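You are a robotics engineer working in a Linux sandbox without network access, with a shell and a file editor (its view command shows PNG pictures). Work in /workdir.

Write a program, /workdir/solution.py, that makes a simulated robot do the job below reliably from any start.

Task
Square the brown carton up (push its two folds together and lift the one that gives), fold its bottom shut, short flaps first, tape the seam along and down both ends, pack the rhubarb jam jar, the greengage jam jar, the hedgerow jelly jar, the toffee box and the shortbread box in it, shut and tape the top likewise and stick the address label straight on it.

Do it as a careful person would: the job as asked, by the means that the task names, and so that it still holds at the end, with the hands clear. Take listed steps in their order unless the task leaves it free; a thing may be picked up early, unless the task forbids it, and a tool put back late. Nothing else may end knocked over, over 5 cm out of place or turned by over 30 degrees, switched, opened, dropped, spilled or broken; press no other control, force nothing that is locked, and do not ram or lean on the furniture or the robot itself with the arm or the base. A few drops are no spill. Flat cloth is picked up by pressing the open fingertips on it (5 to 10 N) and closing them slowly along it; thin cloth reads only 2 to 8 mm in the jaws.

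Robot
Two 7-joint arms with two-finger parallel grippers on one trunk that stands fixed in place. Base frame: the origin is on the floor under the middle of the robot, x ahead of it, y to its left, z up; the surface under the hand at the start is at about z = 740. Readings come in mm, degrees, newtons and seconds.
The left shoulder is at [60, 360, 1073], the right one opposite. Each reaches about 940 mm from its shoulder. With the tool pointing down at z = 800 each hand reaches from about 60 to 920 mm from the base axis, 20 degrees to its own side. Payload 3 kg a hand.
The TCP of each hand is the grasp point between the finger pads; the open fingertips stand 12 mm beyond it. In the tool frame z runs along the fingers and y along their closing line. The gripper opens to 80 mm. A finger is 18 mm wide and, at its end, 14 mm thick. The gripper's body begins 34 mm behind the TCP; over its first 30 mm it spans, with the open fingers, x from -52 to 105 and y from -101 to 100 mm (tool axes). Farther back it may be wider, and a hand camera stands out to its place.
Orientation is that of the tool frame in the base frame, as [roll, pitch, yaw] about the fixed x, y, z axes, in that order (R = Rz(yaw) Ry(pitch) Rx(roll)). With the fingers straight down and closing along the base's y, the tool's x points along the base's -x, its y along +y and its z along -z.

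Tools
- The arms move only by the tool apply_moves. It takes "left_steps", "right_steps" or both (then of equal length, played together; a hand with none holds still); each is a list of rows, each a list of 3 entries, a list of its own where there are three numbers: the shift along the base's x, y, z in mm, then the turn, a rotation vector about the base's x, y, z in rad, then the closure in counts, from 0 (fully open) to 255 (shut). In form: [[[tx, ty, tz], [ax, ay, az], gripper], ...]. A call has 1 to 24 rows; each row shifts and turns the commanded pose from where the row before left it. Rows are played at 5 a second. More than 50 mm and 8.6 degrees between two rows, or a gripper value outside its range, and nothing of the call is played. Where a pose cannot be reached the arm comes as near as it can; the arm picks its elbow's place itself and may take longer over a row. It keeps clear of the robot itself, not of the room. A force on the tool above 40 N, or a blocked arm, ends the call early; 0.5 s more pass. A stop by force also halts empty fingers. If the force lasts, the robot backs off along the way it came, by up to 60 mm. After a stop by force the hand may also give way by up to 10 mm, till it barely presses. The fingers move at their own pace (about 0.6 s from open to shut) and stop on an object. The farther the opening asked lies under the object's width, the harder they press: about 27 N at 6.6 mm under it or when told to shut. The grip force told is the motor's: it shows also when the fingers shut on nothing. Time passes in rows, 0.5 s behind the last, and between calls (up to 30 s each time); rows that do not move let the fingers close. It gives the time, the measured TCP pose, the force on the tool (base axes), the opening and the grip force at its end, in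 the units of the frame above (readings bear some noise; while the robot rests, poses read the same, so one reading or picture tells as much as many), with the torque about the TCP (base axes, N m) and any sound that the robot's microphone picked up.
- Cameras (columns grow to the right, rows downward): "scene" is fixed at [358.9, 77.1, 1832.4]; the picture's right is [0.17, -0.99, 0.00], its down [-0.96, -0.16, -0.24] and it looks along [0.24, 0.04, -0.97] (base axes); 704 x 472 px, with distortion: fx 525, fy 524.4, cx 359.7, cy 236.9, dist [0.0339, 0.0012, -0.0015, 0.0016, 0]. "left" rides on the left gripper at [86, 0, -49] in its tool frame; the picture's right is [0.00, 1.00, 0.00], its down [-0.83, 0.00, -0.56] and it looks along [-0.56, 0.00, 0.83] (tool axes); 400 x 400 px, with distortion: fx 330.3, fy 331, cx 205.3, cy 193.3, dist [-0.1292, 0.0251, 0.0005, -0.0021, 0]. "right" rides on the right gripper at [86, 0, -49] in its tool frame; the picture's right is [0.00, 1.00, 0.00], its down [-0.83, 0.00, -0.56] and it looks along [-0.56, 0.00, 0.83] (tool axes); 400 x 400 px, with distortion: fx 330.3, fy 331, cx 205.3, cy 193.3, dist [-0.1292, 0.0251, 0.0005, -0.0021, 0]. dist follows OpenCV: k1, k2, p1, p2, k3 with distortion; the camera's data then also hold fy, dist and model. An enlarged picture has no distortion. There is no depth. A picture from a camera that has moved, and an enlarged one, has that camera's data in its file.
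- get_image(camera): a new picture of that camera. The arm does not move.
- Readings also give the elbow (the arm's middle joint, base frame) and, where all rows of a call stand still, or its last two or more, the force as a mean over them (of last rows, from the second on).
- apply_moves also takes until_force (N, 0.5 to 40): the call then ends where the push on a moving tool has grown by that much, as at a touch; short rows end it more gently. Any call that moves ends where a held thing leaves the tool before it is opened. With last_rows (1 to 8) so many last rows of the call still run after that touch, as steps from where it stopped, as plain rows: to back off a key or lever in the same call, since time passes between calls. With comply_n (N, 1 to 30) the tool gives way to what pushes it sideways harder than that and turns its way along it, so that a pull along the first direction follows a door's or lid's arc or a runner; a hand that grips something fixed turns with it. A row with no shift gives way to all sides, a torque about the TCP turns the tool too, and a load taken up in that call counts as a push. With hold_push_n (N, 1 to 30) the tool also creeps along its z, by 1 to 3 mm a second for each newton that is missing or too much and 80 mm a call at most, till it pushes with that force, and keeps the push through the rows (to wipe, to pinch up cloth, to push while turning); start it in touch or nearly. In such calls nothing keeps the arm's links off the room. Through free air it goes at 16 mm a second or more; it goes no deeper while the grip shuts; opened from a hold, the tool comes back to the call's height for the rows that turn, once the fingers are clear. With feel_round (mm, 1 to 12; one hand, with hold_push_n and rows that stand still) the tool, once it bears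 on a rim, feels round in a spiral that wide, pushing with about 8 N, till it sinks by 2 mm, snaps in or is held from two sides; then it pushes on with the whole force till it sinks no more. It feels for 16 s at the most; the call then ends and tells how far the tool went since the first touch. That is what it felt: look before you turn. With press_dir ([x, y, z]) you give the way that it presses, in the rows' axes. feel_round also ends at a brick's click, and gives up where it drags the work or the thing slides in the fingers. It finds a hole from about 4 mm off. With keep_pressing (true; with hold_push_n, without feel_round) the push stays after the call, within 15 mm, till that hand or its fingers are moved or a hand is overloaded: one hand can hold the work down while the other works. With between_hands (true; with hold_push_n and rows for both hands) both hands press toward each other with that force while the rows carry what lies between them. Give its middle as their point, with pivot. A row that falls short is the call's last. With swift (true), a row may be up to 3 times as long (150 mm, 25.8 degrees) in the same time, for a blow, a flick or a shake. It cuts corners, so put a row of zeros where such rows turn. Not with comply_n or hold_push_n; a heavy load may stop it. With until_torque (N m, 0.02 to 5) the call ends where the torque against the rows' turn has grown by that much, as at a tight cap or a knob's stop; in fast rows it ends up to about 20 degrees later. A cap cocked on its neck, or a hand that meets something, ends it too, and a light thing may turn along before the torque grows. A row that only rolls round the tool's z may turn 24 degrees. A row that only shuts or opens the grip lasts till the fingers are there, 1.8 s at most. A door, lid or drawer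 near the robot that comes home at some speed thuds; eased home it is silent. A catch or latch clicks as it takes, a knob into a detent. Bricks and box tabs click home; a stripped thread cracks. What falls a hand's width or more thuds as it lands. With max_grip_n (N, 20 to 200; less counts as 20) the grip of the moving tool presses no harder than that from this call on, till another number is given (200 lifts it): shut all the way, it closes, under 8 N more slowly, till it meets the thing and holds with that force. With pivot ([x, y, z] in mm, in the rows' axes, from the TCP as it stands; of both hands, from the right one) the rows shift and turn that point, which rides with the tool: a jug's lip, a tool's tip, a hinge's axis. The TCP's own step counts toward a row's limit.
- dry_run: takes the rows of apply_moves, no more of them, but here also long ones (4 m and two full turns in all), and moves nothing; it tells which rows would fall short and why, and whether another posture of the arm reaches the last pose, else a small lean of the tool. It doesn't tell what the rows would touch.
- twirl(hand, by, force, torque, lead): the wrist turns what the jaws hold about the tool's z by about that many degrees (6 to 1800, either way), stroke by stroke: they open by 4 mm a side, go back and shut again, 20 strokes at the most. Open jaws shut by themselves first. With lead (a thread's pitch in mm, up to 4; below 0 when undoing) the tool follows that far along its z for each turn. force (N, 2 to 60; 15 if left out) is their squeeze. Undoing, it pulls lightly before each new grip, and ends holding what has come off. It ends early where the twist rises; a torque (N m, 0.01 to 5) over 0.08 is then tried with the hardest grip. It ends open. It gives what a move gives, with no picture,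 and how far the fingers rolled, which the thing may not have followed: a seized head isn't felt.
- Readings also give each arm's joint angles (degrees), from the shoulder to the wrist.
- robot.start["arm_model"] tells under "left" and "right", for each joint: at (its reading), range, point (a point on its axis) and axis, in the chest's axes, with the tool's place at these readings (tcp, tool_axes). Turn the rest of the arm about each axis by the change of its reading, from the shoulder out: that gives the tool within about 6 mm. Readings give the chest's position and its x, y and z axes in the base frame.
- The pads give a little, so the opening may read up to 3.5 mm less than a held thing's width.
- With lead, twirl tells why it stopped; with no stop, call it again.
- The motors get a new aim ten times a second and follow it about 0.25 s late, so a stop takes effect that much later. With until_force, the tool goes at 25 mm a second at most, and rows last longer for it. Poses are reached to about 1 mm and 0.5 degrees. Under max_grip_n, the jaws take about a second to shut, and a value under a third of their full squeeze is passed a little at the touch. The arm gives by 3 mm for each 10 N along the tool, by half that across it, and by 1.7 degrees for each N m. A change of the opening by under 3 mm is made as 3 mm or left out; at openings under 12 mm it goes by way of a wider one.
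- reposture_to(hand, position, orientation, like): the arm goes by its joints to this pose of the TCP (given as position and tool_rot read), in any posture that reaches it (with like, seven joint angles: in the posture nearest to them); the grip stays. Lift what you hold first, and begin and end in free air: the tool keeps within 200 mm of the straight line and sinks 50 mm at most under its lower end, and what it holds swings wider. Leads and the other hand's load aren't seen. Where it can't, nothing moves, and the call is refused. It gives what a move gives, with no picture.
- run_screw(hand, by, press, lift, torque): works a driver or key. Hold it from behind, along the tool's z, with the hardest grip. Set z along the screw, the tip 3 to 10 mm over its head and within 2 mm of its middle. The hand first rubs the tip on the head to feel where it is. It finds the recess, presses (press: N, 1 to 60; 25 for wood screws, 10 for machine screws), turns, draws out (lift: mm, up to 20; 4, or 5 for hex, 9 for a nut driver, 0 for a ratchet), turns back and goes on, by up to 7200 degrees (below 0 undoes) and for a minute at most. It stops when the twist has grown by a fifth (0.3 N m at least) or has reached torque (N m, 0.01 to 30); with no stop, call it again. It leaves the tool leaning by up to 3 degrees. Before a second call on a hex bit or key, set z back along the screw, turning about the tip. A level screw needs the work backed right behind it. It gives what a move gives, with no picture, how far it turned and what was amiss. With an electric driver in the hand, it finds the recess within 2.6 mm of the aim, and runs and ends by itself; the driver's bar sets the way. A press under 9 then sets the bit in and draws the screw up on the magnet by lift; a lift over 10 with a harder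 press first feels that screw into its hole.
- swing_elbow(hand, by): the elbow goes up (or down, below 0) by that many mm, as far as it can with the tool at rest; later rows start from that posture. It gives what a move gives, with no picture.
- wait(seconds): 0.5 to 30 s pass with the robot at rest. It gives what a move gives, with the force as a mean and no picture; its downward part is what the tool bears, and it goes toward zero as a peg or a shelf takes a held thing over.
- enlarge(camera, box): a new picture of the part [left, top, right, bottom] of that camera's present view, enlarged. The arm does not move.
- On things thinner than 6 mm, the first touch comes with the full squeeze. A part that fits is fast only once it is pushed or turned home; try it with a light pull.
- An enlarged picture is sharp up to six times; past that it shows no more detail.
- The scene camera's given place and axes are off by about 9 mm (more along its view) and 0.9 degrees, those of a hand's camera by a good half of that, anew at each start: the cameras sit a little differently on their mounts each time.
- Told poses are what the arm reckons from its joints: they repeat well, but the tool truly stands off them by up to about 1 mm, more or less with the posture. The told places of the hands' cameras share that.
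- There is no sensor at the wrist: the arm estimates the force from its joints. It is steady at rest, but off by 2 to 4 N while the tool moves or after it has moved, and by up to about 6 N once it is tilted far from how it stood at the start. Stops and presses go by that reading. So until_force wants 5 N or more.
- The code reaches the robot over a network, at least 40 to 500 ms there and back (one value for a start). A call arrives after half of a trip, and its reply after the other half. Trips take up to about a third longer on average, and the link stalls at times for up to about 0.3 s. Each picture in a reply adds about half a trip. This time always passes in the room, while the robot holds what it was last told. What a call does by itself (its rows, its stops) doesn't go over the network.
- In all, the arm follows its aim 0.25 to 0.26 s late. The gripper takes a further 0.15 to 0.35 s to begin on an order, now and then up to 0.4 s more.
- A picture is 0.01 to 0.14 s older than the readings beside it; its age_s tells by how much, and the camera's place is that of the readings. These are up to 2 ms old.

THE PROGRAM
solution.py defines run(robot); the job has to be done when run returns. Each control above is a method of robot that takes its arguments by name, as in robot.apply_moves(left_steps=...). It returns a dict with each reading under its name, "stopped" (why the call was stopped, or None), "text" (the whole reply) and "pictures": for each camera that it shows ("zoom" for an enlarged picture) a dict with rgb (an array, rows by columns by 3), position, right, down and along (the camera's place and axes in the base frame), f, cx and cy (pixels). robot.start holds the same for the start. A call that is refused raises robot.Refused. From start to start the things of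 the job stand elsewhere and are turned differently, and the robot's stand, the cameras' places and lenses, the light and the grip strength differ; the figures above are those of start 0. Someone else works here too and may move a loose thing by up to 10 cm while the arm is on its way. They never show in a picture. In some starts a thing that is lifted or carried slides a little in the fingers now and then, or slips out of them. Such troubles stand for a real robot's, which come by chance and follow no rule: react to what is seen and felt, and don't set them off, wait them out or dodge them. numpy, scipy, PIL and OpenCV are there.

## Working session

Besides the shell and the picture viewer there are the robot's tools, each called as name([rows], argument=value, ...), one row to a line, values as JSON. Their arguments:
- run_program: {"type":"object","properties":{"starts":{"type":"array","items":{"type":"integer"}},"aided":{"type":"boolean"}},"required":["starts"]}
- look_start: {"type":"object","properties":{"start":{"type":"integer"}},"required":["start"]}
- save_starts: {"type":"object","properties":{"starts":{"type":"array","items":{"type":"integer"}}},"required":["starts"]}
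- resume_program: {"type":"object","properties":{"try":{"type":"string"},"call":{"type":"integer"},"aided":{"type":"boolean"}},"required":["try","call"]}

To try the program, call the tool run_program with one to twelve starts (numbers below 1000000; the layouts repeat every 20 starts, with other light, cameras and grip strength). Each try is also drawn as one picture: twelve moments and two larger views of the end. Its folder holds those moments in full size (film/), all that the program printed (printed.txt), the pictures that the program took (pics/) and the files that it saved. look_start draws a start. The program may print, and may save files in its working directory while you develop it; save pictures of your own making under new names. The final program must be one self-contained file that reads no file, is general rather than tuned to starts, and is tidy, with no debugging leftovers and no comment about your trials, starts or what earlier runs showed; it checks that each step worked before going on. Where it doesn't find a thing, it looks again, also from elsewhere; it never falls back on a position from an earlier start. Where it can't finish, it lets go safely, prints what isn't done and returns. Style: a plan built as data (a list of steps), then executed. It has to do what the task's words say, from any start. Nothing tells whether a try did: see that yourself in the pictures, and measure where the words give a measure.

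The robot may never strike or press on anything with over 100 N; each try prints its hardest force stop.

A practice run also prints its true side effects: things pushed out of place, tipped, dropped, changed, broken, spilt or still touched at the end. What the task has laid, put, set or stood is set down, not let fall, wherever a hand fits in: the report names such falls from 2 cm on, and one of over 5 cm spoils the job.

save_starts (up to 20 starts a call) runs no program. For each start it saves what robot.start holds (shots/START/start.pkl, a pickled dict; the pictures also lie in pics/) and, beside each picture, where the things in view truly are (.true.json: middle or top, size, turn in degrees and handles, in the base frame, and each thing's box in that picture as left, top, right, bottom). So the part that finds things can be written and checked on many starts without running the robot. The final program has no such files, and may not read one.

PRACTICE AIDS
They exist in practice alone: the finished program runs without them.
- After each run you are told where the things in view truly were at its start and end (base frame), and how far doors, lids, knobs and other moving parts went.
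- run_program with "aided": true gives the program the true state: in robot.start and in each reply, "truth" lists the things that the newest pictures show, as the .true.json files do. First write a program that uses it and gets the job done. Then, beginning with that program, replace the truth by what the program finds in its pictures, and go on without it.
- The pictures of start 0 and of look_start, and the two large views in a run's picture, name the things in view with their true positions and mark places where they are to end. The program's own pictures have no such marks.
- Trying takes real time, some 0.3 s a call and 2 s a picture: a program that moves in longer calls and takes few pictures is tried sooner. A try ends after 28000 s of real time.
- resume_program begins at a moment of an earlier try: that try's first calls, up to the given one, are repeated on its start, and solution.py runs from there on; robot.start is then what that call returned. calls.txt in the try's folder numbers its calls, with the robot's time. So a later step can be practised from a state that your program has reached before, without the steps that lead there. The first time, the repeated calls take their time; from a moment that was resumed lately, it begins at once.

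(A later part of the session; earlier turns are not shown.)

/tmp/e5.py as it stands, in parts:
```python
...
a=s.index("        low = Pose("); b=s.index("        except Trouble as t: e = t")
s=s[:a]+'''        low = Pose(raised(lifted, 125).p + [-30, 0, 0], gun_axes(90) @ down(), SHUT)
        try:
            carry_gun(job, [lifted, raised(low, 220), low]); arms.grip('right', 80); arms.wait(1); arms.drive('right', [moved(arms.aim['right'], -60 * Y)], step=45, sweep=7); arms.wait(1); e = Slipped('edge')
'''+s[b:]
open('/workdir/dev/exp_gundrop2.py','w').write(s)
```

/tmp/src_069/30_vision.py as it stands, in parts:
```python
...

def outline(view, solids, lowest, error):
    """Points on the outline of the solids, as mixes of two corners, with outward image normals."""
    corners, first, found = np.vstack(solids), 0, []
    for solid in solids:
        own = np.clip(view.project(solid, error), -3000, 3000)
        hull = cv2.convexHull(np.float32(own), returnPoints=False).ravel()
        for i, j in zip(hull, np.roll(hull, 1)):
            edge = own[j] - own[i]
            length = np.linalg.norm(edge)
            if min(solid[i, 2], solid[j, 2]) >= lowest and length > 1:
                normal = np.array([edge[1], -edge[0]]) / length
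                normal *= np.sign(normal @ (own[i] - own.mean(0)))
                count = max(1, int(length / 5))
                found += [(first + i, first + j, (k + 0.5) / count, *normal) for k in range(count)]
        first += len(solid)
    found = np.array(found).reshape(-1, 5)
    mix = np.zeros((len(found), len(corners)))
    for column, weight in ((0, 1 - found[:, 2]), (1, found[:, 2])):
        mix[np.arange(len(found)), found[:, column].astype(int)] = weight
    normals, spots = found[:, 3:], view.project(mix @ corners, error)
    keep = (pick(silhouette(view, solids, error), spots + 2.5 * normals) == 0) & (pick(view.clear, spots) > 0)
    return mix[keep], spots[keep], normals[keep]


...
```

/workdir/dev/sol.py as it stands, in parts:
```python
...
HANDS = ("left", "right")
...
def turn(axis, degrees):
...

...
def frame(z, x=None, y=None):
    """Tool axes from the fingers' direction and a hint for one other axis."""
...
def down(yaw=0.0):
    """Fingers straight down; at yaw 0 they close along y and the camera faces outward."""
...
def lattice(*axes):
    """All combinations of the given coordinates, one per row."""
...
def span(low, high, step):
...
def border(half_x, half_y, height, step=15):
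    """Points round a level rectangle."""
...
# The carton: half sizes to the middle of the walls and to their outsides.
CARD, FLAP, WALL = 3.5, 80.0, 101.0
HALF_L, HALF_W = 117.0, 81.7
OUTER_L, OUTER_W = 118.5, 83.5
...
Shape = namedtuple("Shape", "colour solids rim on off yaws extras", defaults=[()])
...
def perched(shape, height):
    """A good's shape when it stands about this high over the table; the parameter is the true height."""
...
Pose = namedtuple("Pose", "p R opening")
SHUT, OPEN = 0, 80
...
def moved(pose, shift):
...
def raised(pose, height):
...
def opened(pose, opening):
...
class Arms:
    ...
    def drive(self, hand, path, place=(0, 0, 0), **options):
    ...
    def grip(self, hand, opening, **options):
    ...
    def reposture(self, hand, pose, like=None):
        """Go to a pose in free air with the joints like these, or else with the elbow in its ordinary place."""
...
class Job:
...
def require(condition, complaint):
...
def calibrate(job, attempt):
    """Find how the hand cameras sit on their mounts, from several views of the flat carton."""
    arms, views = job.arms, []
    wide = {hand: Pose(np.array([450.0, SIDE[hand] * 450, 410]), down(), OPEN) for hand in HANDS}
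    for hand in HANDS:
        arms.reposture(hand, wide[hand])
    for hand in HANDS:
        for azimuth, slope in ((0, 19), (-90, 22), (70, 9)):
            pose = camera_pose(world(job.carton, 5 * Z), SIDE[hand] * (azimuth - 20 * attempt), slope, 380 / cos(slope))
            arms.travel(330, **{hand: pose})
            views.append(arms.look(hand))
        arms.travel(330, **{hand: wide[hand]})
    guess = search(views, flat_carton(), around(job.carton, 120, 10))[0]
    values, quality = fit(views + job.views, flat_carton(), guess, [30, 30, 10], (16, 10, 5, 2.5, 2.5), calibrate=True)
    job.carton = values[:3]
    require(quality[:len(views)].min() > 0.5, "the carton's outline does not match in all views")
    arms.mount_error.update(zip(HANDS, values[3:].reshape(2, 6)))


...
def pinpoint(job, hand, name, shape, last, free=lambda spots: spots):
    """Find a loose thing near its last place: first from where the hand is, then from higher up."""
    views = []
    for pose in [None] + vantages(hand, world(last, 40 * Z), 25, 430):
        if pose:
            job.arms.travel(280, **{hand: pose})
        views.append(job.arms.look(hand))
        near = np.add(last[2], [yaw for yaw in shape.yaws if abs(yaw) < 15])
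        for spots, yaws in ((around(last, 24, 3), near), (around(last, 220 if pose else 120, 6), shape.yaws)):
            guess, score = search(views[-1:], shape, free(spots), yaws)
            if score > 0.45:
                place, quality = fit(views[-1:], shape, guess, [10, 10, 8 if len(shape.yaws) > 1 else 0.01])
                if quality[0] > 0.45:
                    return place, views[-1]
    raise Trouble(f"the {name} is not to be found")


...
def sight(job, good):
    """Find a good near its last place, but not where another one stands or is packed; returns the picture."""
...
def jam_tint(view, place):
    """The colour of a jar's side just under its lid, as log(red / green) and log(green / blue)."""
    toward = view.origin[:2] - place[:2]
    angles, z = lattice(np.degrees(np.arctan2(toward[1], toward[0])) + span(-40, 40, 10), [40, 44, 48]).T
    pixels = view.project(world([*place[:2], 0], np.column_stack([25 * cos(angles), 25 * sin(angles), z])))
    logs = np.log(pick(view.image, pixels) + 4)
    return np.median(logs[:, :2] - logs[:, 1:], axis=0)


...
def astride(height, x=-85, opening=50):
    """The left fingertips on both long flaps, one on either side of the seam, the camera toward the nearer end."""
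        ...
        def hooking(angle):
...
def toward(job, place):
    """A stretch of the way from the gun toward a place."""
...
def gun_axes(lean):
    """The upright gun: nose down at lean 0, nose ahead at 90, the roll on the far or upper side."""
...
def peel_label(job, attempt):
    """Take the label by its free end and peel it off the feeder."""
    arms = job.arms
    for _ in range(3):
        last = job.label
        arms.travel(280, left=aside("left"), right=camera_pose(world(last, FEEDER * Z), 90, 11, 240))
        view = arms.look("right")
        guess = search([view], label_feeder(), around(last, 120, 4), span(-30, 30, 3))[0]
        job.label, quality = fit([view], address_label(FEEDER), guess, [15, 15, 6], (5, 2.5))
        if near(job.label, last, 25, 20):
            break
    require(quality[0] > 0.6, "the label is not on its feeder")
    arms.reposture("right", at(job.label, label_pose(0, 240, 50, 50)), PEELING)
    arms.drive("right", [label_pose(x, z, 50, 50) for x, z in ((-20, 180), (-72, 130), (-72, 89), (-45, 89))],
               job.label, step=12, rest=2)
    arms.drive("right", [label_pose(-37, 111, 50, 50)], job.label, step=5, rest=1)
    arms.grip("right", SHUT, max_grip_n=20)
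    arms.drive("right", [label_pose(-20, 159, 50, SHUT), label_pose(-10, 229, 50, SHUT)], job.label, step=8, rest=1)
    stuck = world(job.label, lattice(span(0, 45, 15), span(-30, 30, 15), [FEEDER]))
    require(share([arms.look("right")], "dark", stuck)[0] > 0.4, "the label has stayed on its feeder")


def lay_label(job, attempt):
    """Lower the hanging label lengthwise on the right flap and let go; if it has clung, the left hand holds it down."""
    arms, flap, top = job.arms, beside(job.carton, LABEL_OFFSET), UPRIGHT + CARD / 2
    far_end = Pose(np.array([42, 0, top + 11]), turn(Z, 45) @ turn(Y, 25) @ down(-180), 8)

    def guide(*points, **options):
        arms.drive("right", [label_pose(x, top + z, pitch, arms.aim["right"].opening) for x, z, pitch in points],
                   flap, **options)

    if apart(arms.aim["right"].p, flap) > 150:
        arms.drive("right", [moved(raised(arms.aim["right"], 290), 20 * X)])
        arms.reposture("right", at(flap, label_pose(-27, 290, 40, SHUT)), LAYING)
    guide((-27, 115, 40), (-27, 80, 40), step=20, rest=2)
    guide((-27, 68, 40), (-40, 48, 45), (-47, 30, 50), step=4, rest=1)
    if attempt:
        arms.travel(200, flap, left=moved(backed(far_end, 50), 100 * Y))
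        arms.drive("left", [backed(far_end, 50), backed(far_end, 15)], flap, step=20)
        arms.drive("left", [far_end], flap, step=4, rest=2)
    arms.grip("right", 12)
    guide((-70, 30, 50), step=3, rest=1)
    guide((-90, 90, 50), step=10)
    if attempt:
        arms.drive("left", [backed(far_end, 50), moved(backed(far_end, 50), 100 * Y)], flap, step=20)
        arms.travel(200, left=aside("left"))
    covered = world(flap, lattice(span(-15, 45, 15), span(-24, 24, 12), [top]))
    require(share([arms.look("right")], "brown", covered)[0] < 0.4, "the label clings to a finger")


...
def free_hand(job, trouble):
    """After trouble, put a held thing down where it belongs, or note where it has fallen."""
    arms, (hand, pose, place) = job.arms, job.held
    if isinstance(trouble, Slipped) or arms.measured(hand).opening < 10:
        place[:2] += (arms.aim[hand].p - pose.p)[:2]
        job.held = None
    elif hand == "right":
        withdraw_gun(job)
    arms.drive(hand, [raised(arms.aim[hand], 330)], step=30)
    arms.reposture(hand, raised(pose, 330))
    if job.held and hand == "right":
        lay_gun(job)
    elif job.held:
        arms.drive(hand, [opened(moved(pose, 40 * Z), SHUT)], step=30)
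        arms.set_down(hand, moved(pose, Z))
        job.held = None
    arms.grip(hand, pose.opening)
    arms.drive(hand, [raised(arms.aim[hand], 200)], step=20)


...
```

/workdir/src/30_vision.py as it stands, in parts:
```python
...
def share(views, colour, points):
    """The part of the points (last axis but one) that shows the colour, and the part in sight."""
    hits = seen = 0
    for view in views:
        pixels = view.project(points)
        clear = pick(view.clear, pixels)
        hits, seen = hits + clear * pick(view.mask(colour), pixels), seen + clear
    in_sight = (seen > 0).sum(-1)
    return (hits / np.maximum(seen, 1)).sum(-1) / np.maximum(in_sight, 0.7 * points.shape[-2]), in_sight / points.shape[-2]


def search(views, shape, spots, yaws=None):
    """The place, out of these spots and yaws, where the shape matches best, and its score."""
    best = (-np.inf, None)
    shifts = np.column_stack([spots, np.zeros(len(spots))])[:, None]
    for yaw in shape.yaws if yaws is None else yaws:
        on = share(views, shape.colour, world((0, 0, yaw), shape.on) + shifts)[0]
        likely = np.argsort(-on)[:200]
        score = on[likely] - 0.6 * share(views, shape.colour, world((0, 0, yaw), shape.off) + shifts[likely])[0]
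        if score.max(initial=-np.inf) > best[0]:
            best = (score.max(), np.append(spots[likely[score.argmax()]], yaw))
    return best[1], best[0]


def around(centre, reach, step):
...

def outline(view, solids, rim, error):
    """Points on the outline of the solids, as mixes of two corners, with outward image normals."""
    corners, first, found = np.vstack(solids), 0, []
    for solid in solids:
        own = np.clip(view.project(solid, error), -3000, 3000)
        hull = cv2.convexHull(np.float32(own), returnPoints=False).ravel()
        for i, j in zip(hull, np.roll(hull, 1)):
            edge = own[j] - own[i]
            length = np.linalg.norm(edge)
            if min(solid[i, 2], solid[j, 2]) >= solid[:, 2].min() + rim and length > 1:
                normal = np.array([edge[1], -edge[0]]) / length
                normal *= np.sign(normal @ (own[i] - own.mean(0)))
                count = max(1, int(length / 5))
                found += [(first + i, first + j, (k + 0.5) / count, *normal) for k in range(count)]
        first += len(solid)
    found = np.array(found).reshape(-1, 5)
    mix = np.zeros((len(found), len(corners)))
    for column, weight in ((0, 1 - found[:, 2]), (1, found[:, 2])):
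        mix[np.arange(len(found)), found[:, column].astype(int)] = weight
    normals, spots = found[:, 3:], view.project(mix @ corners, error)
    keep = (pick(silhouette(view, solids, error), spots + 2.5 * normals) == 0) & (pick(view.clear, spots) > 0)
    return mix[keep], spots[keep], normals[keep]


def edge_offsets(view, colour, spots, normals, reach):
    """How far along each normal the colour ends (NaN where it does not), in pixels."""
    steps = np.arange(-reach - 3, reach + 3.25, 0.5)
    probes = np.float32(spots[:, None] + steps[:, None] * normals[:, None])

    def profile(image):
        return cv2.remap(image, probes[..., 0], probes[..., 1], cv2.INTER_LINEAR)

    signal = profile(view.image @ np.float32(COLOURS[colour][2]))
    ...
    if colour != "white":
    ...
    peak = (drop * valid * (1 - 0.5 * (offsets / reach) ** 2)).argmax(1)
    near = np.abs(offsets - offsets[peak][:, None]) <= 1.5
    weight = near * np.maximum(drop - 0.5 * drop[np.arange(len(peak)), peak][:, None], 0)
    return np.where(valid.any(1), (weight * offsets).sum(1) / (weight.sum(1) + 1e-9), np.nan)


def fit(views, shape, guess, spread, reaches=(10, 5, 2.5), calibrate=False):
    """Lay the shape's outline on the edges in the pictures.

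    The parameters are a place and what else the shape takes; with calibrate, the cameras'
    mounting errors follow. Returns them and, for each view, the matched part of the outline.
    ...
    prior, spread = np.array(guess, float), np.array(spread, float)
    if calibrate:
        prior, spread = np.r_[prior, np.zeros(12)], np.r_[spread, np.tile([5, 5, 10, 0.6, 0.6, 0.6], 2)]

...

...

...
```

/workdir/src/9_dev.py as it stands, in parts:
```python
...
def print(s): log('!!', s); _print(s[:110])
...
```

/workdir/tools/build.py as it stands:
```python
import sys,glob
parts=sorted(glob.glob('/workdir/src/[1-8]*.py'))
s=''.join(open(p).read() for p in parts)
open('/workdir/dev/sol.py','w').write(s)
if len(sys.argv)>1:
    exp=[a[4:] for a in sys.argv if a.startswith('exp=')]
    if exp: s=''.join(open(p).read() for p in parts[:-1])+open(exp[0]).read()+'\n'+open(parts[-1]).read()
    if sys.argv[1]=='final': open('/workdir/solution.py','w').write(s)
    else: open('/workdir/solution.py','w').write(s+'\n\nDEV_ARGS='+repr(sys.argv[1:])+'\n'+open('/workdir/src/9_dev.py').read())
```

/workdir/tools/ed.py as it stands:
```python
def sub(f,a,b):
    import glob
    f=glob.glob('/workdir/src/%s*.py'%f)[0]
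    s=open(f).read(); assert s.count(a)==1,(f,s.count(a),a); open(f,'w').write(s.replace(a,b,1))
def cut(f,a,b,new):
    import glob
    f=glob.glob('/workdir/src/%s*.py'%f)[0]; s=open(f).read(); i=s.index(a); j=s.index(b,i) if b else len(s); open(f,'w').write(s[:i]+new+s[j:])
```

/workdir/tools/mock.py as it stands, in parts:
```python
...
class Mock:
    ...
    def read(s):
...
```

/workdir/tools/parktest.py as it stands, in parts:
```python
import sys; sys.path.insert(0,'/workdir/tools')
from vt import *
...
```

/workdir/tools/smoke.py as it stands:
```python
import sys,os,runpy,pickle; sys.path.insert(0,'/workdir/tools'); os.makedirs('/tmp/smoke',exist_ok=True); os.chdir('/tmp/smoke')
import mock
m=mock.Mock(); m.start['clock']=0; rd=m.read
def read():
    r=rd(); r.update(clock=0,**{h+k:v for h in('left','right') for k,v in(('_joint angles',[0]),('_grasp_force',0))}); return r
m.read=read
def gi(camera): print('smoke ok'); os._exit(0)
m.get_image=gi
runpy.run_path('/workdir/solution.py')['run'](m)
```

```bash
cd /workdir; cat > /tmp/e8.py <<'EOF'
import sys; sys.path.insert(0,'/workdir/tools')
from ed import *
sub('80','''    arms.reposture(hand, raised(pose, 330))
    if job.held and''','''    try:
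        arms.reposture(hand, raised(pose, 330))
    except Trouble:
        arms.drive(hand, [opened(raised(pose, 330), SHUT)], step=30, sweep=6)
    if job.held and''')
EOF
python3 /tmp/e8.py; python3 tools/build.py; cat > tools/lint.py <<'EOF'
import ast,re,sys
s=open('/workdir/dev/sol.py').read(); t=ast.parse(s)
names=[]
for n in t.body:
    if isinstance(n,(ast.FunctionDef,ast.ClassDef)):
        names.append(n.name)
        if isinstance(n,ast.ClassDef): names+=[m.name for m in n.body if isinstance(m,ast.FunctionDef) and not m.name.startswith('__')]
    elif isinstance(n,ast.Assign): names+=[x.id for tt in n.targets for x in ast.walk(tt) if isinstance(x,ast.Name)]
    elif isinstance(n,(ast.Import,ast.ImportFrom)): names+=[(a.asname or a.name) for a in n.names]
print('unused',[n for n in names if len(re.findall(r'\b'+n+r'\b',s))<2])
for f in ast.walk(t):
    if isinstance(f,ast.FunctionDef):
        st={x.id for x in ast.walk(f) if isinstance(x,ast.Name) and isinstance(x.ctx,ast.Store)}|{a.arg for a in f.args.args}
        ld={x.id for x in ast.walk(f) if isinstance(x,ast.Name) and isinstance(x.ctx,ast.Load)}
        if st-ld-{'_','attempt','self'}: print('unused local',f.name,st-ld-{'_','attempt','self'})
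        sh=(st&set(names))-{'_'}
        if sh: print('shadow',f.name,sh)
for i,l in enumerate(s.splitlines(),1):
    if len(l)>120: print(i,len(l),l.strip()[:150])
print(len(s.splitlines()),'lines')
EOF
python3 tools/lint.py
```

```text
unused ['WALL']
shadow outline {'rim'}
shadow edge_offsets {'near', 'mask'}
shadow fit {'calibrate'}
shadow at {'pose'}
shadow moved {'pose'}
shadow backed {'pose'}
shadow raised {'pose'}
shadow opened {'pose'}
shadow heading {'pose'}
shadow reachable {'roll', 'pose'}
shadow clearance {'pose'}
shadow calibrate {'pose'}
shadow vantages {'pose'}
shadow pinpoint {'near', 'pose'}
shadow holding {'roll'}
shadow grasps {'pose'}
shadow carry {'pose'}
shadow jam_tint {'toward'}
shadow parking_place {'pose'}
shadow take_off_carton {'pose'}
shadow shut_on_handle {'force'}
shadow carry_gun {'pose'}
shadow first_free {'pose'}
shadow tip_gun_over {'roll'}
shadow draw_in {'pose'}
shadow free_hand {'pose'}
shadow mask {'mask'}
shadow move {'pose'}
shadow set_down {'pose'}
shadow reposture {'pose'}
139 127 return Shape("card", solids, 0, on, border(160, 145 - top[1] / 2, 0, 30) + top * [0, 0.5, 1], span(-30, 30, 5), [expected])
334 123 return (hits / np.maximum(seen, 1)).sum(-1) / np.maximum(in_sight, 0.7 * points.shape[-2]), in_sight / points.shape[-2]
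784 122 return [fit(job.views, shape, [*guess, *shape.extras], spread, (16, 10, 5, 2.5)) for guess in (job.carton, found)]
864 121 poses = [holding(good, place, yaw, *style) for yaw in yaws for style in styles if not (good.tint and any(style[1:]))]
946 125 require(good.width - 8 < arms.grip("left", SHUT) < grasp.opening - 12, f"the {good.name} is not between the fingers")
965 137 zones += [(job.taping_spot, 80, 245), (job.squaring_spot, 165, 215), (job.squaring_spot, 112, 318), (job.squaring_spot, 30, 355)]
996 121 unrolled = Pose(grasp.p - here * [1, 1, 0], frame(grasp.R[2, 0] * grasp.R[:, 0] - Z, x=grasp.R[:, 0]), grasp.opening)
1047 122 guess, score, perch = max(((*search(views, perched(good.shape, perch), spots), perch) for perch in span(60, 110, 10)),
1050 122 *place, perch = fit(views, perched(good.shape, perch), [*guess, perch], [10, 10, 0.01 if good.tint else 8, 10])[0]
1113 122 arms.move((0, 0, 0), *([at(place, pad(SIDE[hand], 4.5)) for place in places] for hand in HANDS), step=10, sweep=2)
1384 128 arms.travel(240, job.carton, left=moved(hooking(-44), 50 * Z), right=Pose(np.array([-60, -330, 300.0]), down(80), OPEN))
1418 123 arms.drive("right", [moved(lifting(-1, 90), [0, -30, 80]), Pose(np.array([-30, -300, 310.0]), down(90), OPEN)], carton)
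1496 130 return Pose(rest.p + turn(Z, place[2]) @ [ahead, 0, height], Rotation.from_rotvec(tilt * part).as_matrix() @ rest.R, SHUT)
1717 126 arms.travel(hinge + 130, job.carton, left=astride(hinge + 85), right=Pose(np.array([0, -300, 330.0]), down(70), OPEN))
1741 122 arms.drive("left", [astride(top + 50, 70, 70), Pose(np.array([0, 260, top + 160]), down(-45), OPEN)], carton, step=20)
1762 122 way = [at(job.carton, Pose(np.array([-60, -230, hinge + 190.0]), gun_axes(90) @ down(), SHUT)), raised(rest, 230)]
1779 121 line = np.vstack([lattice(end * span(0, 110, 10), [0], [top]), lattice([end * OUTER_L], [0], top - span(10, 40, 5))])
1976 lines
```

```bash
cd /workdir; cp -r src src_bak_0410; grep -n "share(" src/[1-8]*.py | cut -c1-170; cat > /tmp/e9.py <<'EOF'
import sys; sys.path.insert(0,'/workdir/tools')
from ed import *
sub('20','CARD, FLAP, WALL = 3.5, 80.0, 101.0','CARD, FLAP = 3.5, 80.0')
sub('20','''    return Shape("card", solids, 0, on, border(160, 145 - top[1] / 2, 0, 30) + top * [0, 0.5, 1], span(-30, 30, 5), [expected])''',
'''    off = border(160, 145 - top[1] / 2, 0, 30) + top * [0, 0.5, 1]
    return Shape("card", solids, 0, on, off, span(-30, 30, 5), [expected])''')
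sub('30','''that shows the colour, and the part in sight."""''','''that shows the colour; too few in sight count against it."""''')
sub('30','''    in_sight = (seen > 0).sum(-1)
    return (hits / np.maximum(seen, 1)).sum(-1) / np.maximum(in_sight, 0.7 * points.shape[-2]), in_sight / points.shape[-2]''',
'''    return (hits / np.maximum(seen, 1)).sum(-1) / np.maximum((seen > 0).sum(-1), 0.7 * points.shape[-2])''')
sub('30','shape.on) + shifts)[0]','shape.on) + shifts)')
sub('30','shifts[likely])[0]','shifts[likely])')
sub('70','"dark", stuck)[0]','"dark", stuck)')
sub('70','"brown", covered)[0]','"brown", covered)')
sub('30','def outline(view, solids, rim, error):','def outline(view, solids, lowest, error):')
sub('30','.min() + rim and','.min() + lowest and')
sub('30','''    near = np.abs(offsets - offsets[peak][:, None]) <= 1.5
    weight = near * ''','''    at_peak = np.abs(offsets - offsets[peak][:, None]) <= 1.5
    weight = at_peak * ''')
s=open('/workdir/src/30_vision.py').read().replace('calibrate=False','mounts=False').replace('with calibrate,','with mounts,').replace('if calibrate','if mounts'); open('/workdir/src/30_vision.py','w').write(s)
sub('50','calibrate=True','mounts=True')
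sub('50','''        near = np.add(last[2],''','''        alike = np.add(last[2],''')
sub('50','(around(last, 24, 3), near)','(around(last, 24, 3), alike)')
sub('50','''        return [fit(job.views, shape, [*guess, *shape.extras], spread, (16, 10, 5, 2.5)) for guess in (job.carton, found)]''',
'''        return [fit(job.views, shape, [*guess, *shape.extras], spread, (16, 10, 5, 2.5))
                for guess in (job.carton, found)]''')
sub('55','''for yaw in yaws for style in styles if not (good.tint and any(style[1:]))]''','''for yaw in yaws for style in styles
             if not (good.tint and any(style[1:]))]''')
sub('55','''        require(good.width - 8 < arms.grip("left", SHUT) < grasp.opening - 12, f"the''','''        opening = arms.grip("left", SHUT)
        require(good.width - 8 < opening < grasp.opening - 12, f"the''')
sub('55','''(job.squaring_spot, 165, 215), (job.squaring_spot, 112, 318),''','''(job.squaring_spot, 165, 215),
                  (job.squaring_spot, 112, 318),''')
sub('55','''    unrolled = Pose(grasp.p - here * [1, 1, 0], frame(grasp.R[2, 0] * grasp.R[:, 0] - Z, x=grasp.R[:, 0]), grasp.opening)''',
'''    across = grasp.R[:, 0]
    unrolled = Pose(grasp.p - here * [1, 1, 0], frame(across[2] * across - Z, x=across), grasp.opening)''')
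sub('55','''    guess, score, perch = max(((*search(views, perched(good.shape, perch), spots), perch) for perch in span(60, 110, 10)),
                              key=lambda found: found[1])''','''    guess, score, perch = max(((*search(views, perched(good.shape, perch), spots), perch)
                               for perch in span(60, 110, 10)), key=lambda found: found[1])''')
sub('55','''        *place, perch = fit(views, perched(good.shape, perch), [*guess, perch], [10, 10, 0.01 if good.tint else 8, 10])[0]''',
'''        spread = [10, 10, 0.01 if good.tint else 8, 10]
        *place, perch = fit(views, perched(good.shape, perch), [*guess, perch], spread)[0]''')
sub('55','''    toward = view.origin[:2] - place[:2]
    angles, z = lattice(np.degrees(np.arctan2(toward[1], toward[0])) +''','''    x, y = view.origin[:2] - place[:2]
    angles, z = lattice(np.degrees(np.arctan2(y, x)) +''')
sub('60','''for place in places] for hand in HANDS), step=10, sweep=2)''','''for place in places] for hand in HANDS),
                  step=10, sweep=2)''')
sub('60','''left=moved(hooking(-44), 50 * Z), right=''','''left=moved(hooking(-44), 50 * Z),
                    right=''')
sub('60','''Pose(np.array([-30, -300, 310.0]), down(90), OPEN)], carton)''','''Pose(np.array([-30, -300, 310.0]), down(90), OPEN)],
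               carton)''')
sub('70','''        return Pose(rest.p + turn(Z, place[2]) @ [ahead, 0, height], Rotation.from_rotvec(tilt * part).as_matrix() @ rest.R, SHUT)''',
'''        R = Rotation.from_rotvec(tilt * part).as_matrix() @ rest.R
        return Pose(rest.p + turn(Z, place[2]) @ [ahead, 0, height], R, SHUT)''')
sub('70','''left=astride(hinge + 85), right=''','''left=astride(hinge + 85),
                    right=''')
sub('70','''down(-45), OPEN)], carton, step=20)''','''down(-45), OPEN)],
               carton, step=20)''')
sub('70','''gun_axes(90) @ down(), SHUT)), raised(rest, 230)]''','''gun_axes(90) @ down(), SHUT)),
               raised(rest, 230)]''')
sub('70','''[0], [top]), lattice([end * OUTER_L]''','''[0], [top]),
                      lattice([end * OUTER_L]''')
EOF
python3 /tmp/e9.py; python3 tools/build.py; python3 tools/lint.py | grep -v "{'pose'}"; grep -n "share(" src/[1-8]*.py | cut -c1-170; grep -n "calibrate" src/*.py | cut -c1-120; timeout 500 python3 -u tools/smoke.py | tail -8
```

```text
src/30_vision.py:89:def share(views, colour, points):
src/30_vision.py:105:        on = share(views, shape.colour, world((0, 0, yaw), shape.on) + shifts)[0]
src/30_vision.py:107:        score = on[likely] - 0.6 * share(views, shape.colour, world((0, 0, yaw), shape.off) + shifts[likely])[0]
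src/70_tape.py:398:    require(share([arms.look("right")], "dark", stuck)[0] > 0.4, "the label has stayed on its feeder")
src/70_tape.py:426:    require(share([arms.look("right")], "brown", covered)[0] < 0.4, "the label clings to a finger")
unused []
shadow edge_offsets {'mask'}
shadow reachable {'pose', 'roll'}
shadow holding {'roll'}
shadow shut_on_handle {'force'}
shadow tip_gun_over {'roll'}
shadow mask {'mask'}
1990 lines
src/30_vision.py:89:def share(views, colour, points):
src/30_vision.py:104:        on = share(views, shape.colour, world((0, 0, yaw), shape.on) + shifts)
src/30_vision.py:106:        score = on[likely] - 0.6 * share(views, shape.colour, world((0, 0, yaw), shape.off) + shifts[likely])
src/70_tape.py:403:    require(share([arms.look("right")], "dark", stuck) > 0.4, "the label has stayed on its feeder")
src/70_tape.py:431:    require(share([arms.look("right")], "brown", covered) < 0.4, "the label clings to a finger")
src/10_head.py:3:All things are found with the two hand cameras, which are first calibrated on the
src/50_find.py:60:def calibrate(job, attempt):
src/80_plan.py:11:        Step("calibrate the cameras", calibrate),
smoke ok
```

```bash
cd /workdir; python3 tools/build.py final; cp solution.py dev/final_0415.py; grep -nE "truth|open\(|pickle|DEV_|log\(\"|/workdir" solution.py | head
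```

```text
1146:def break_open(job, wall):
1209:        angle = break_open(job, wall)
```

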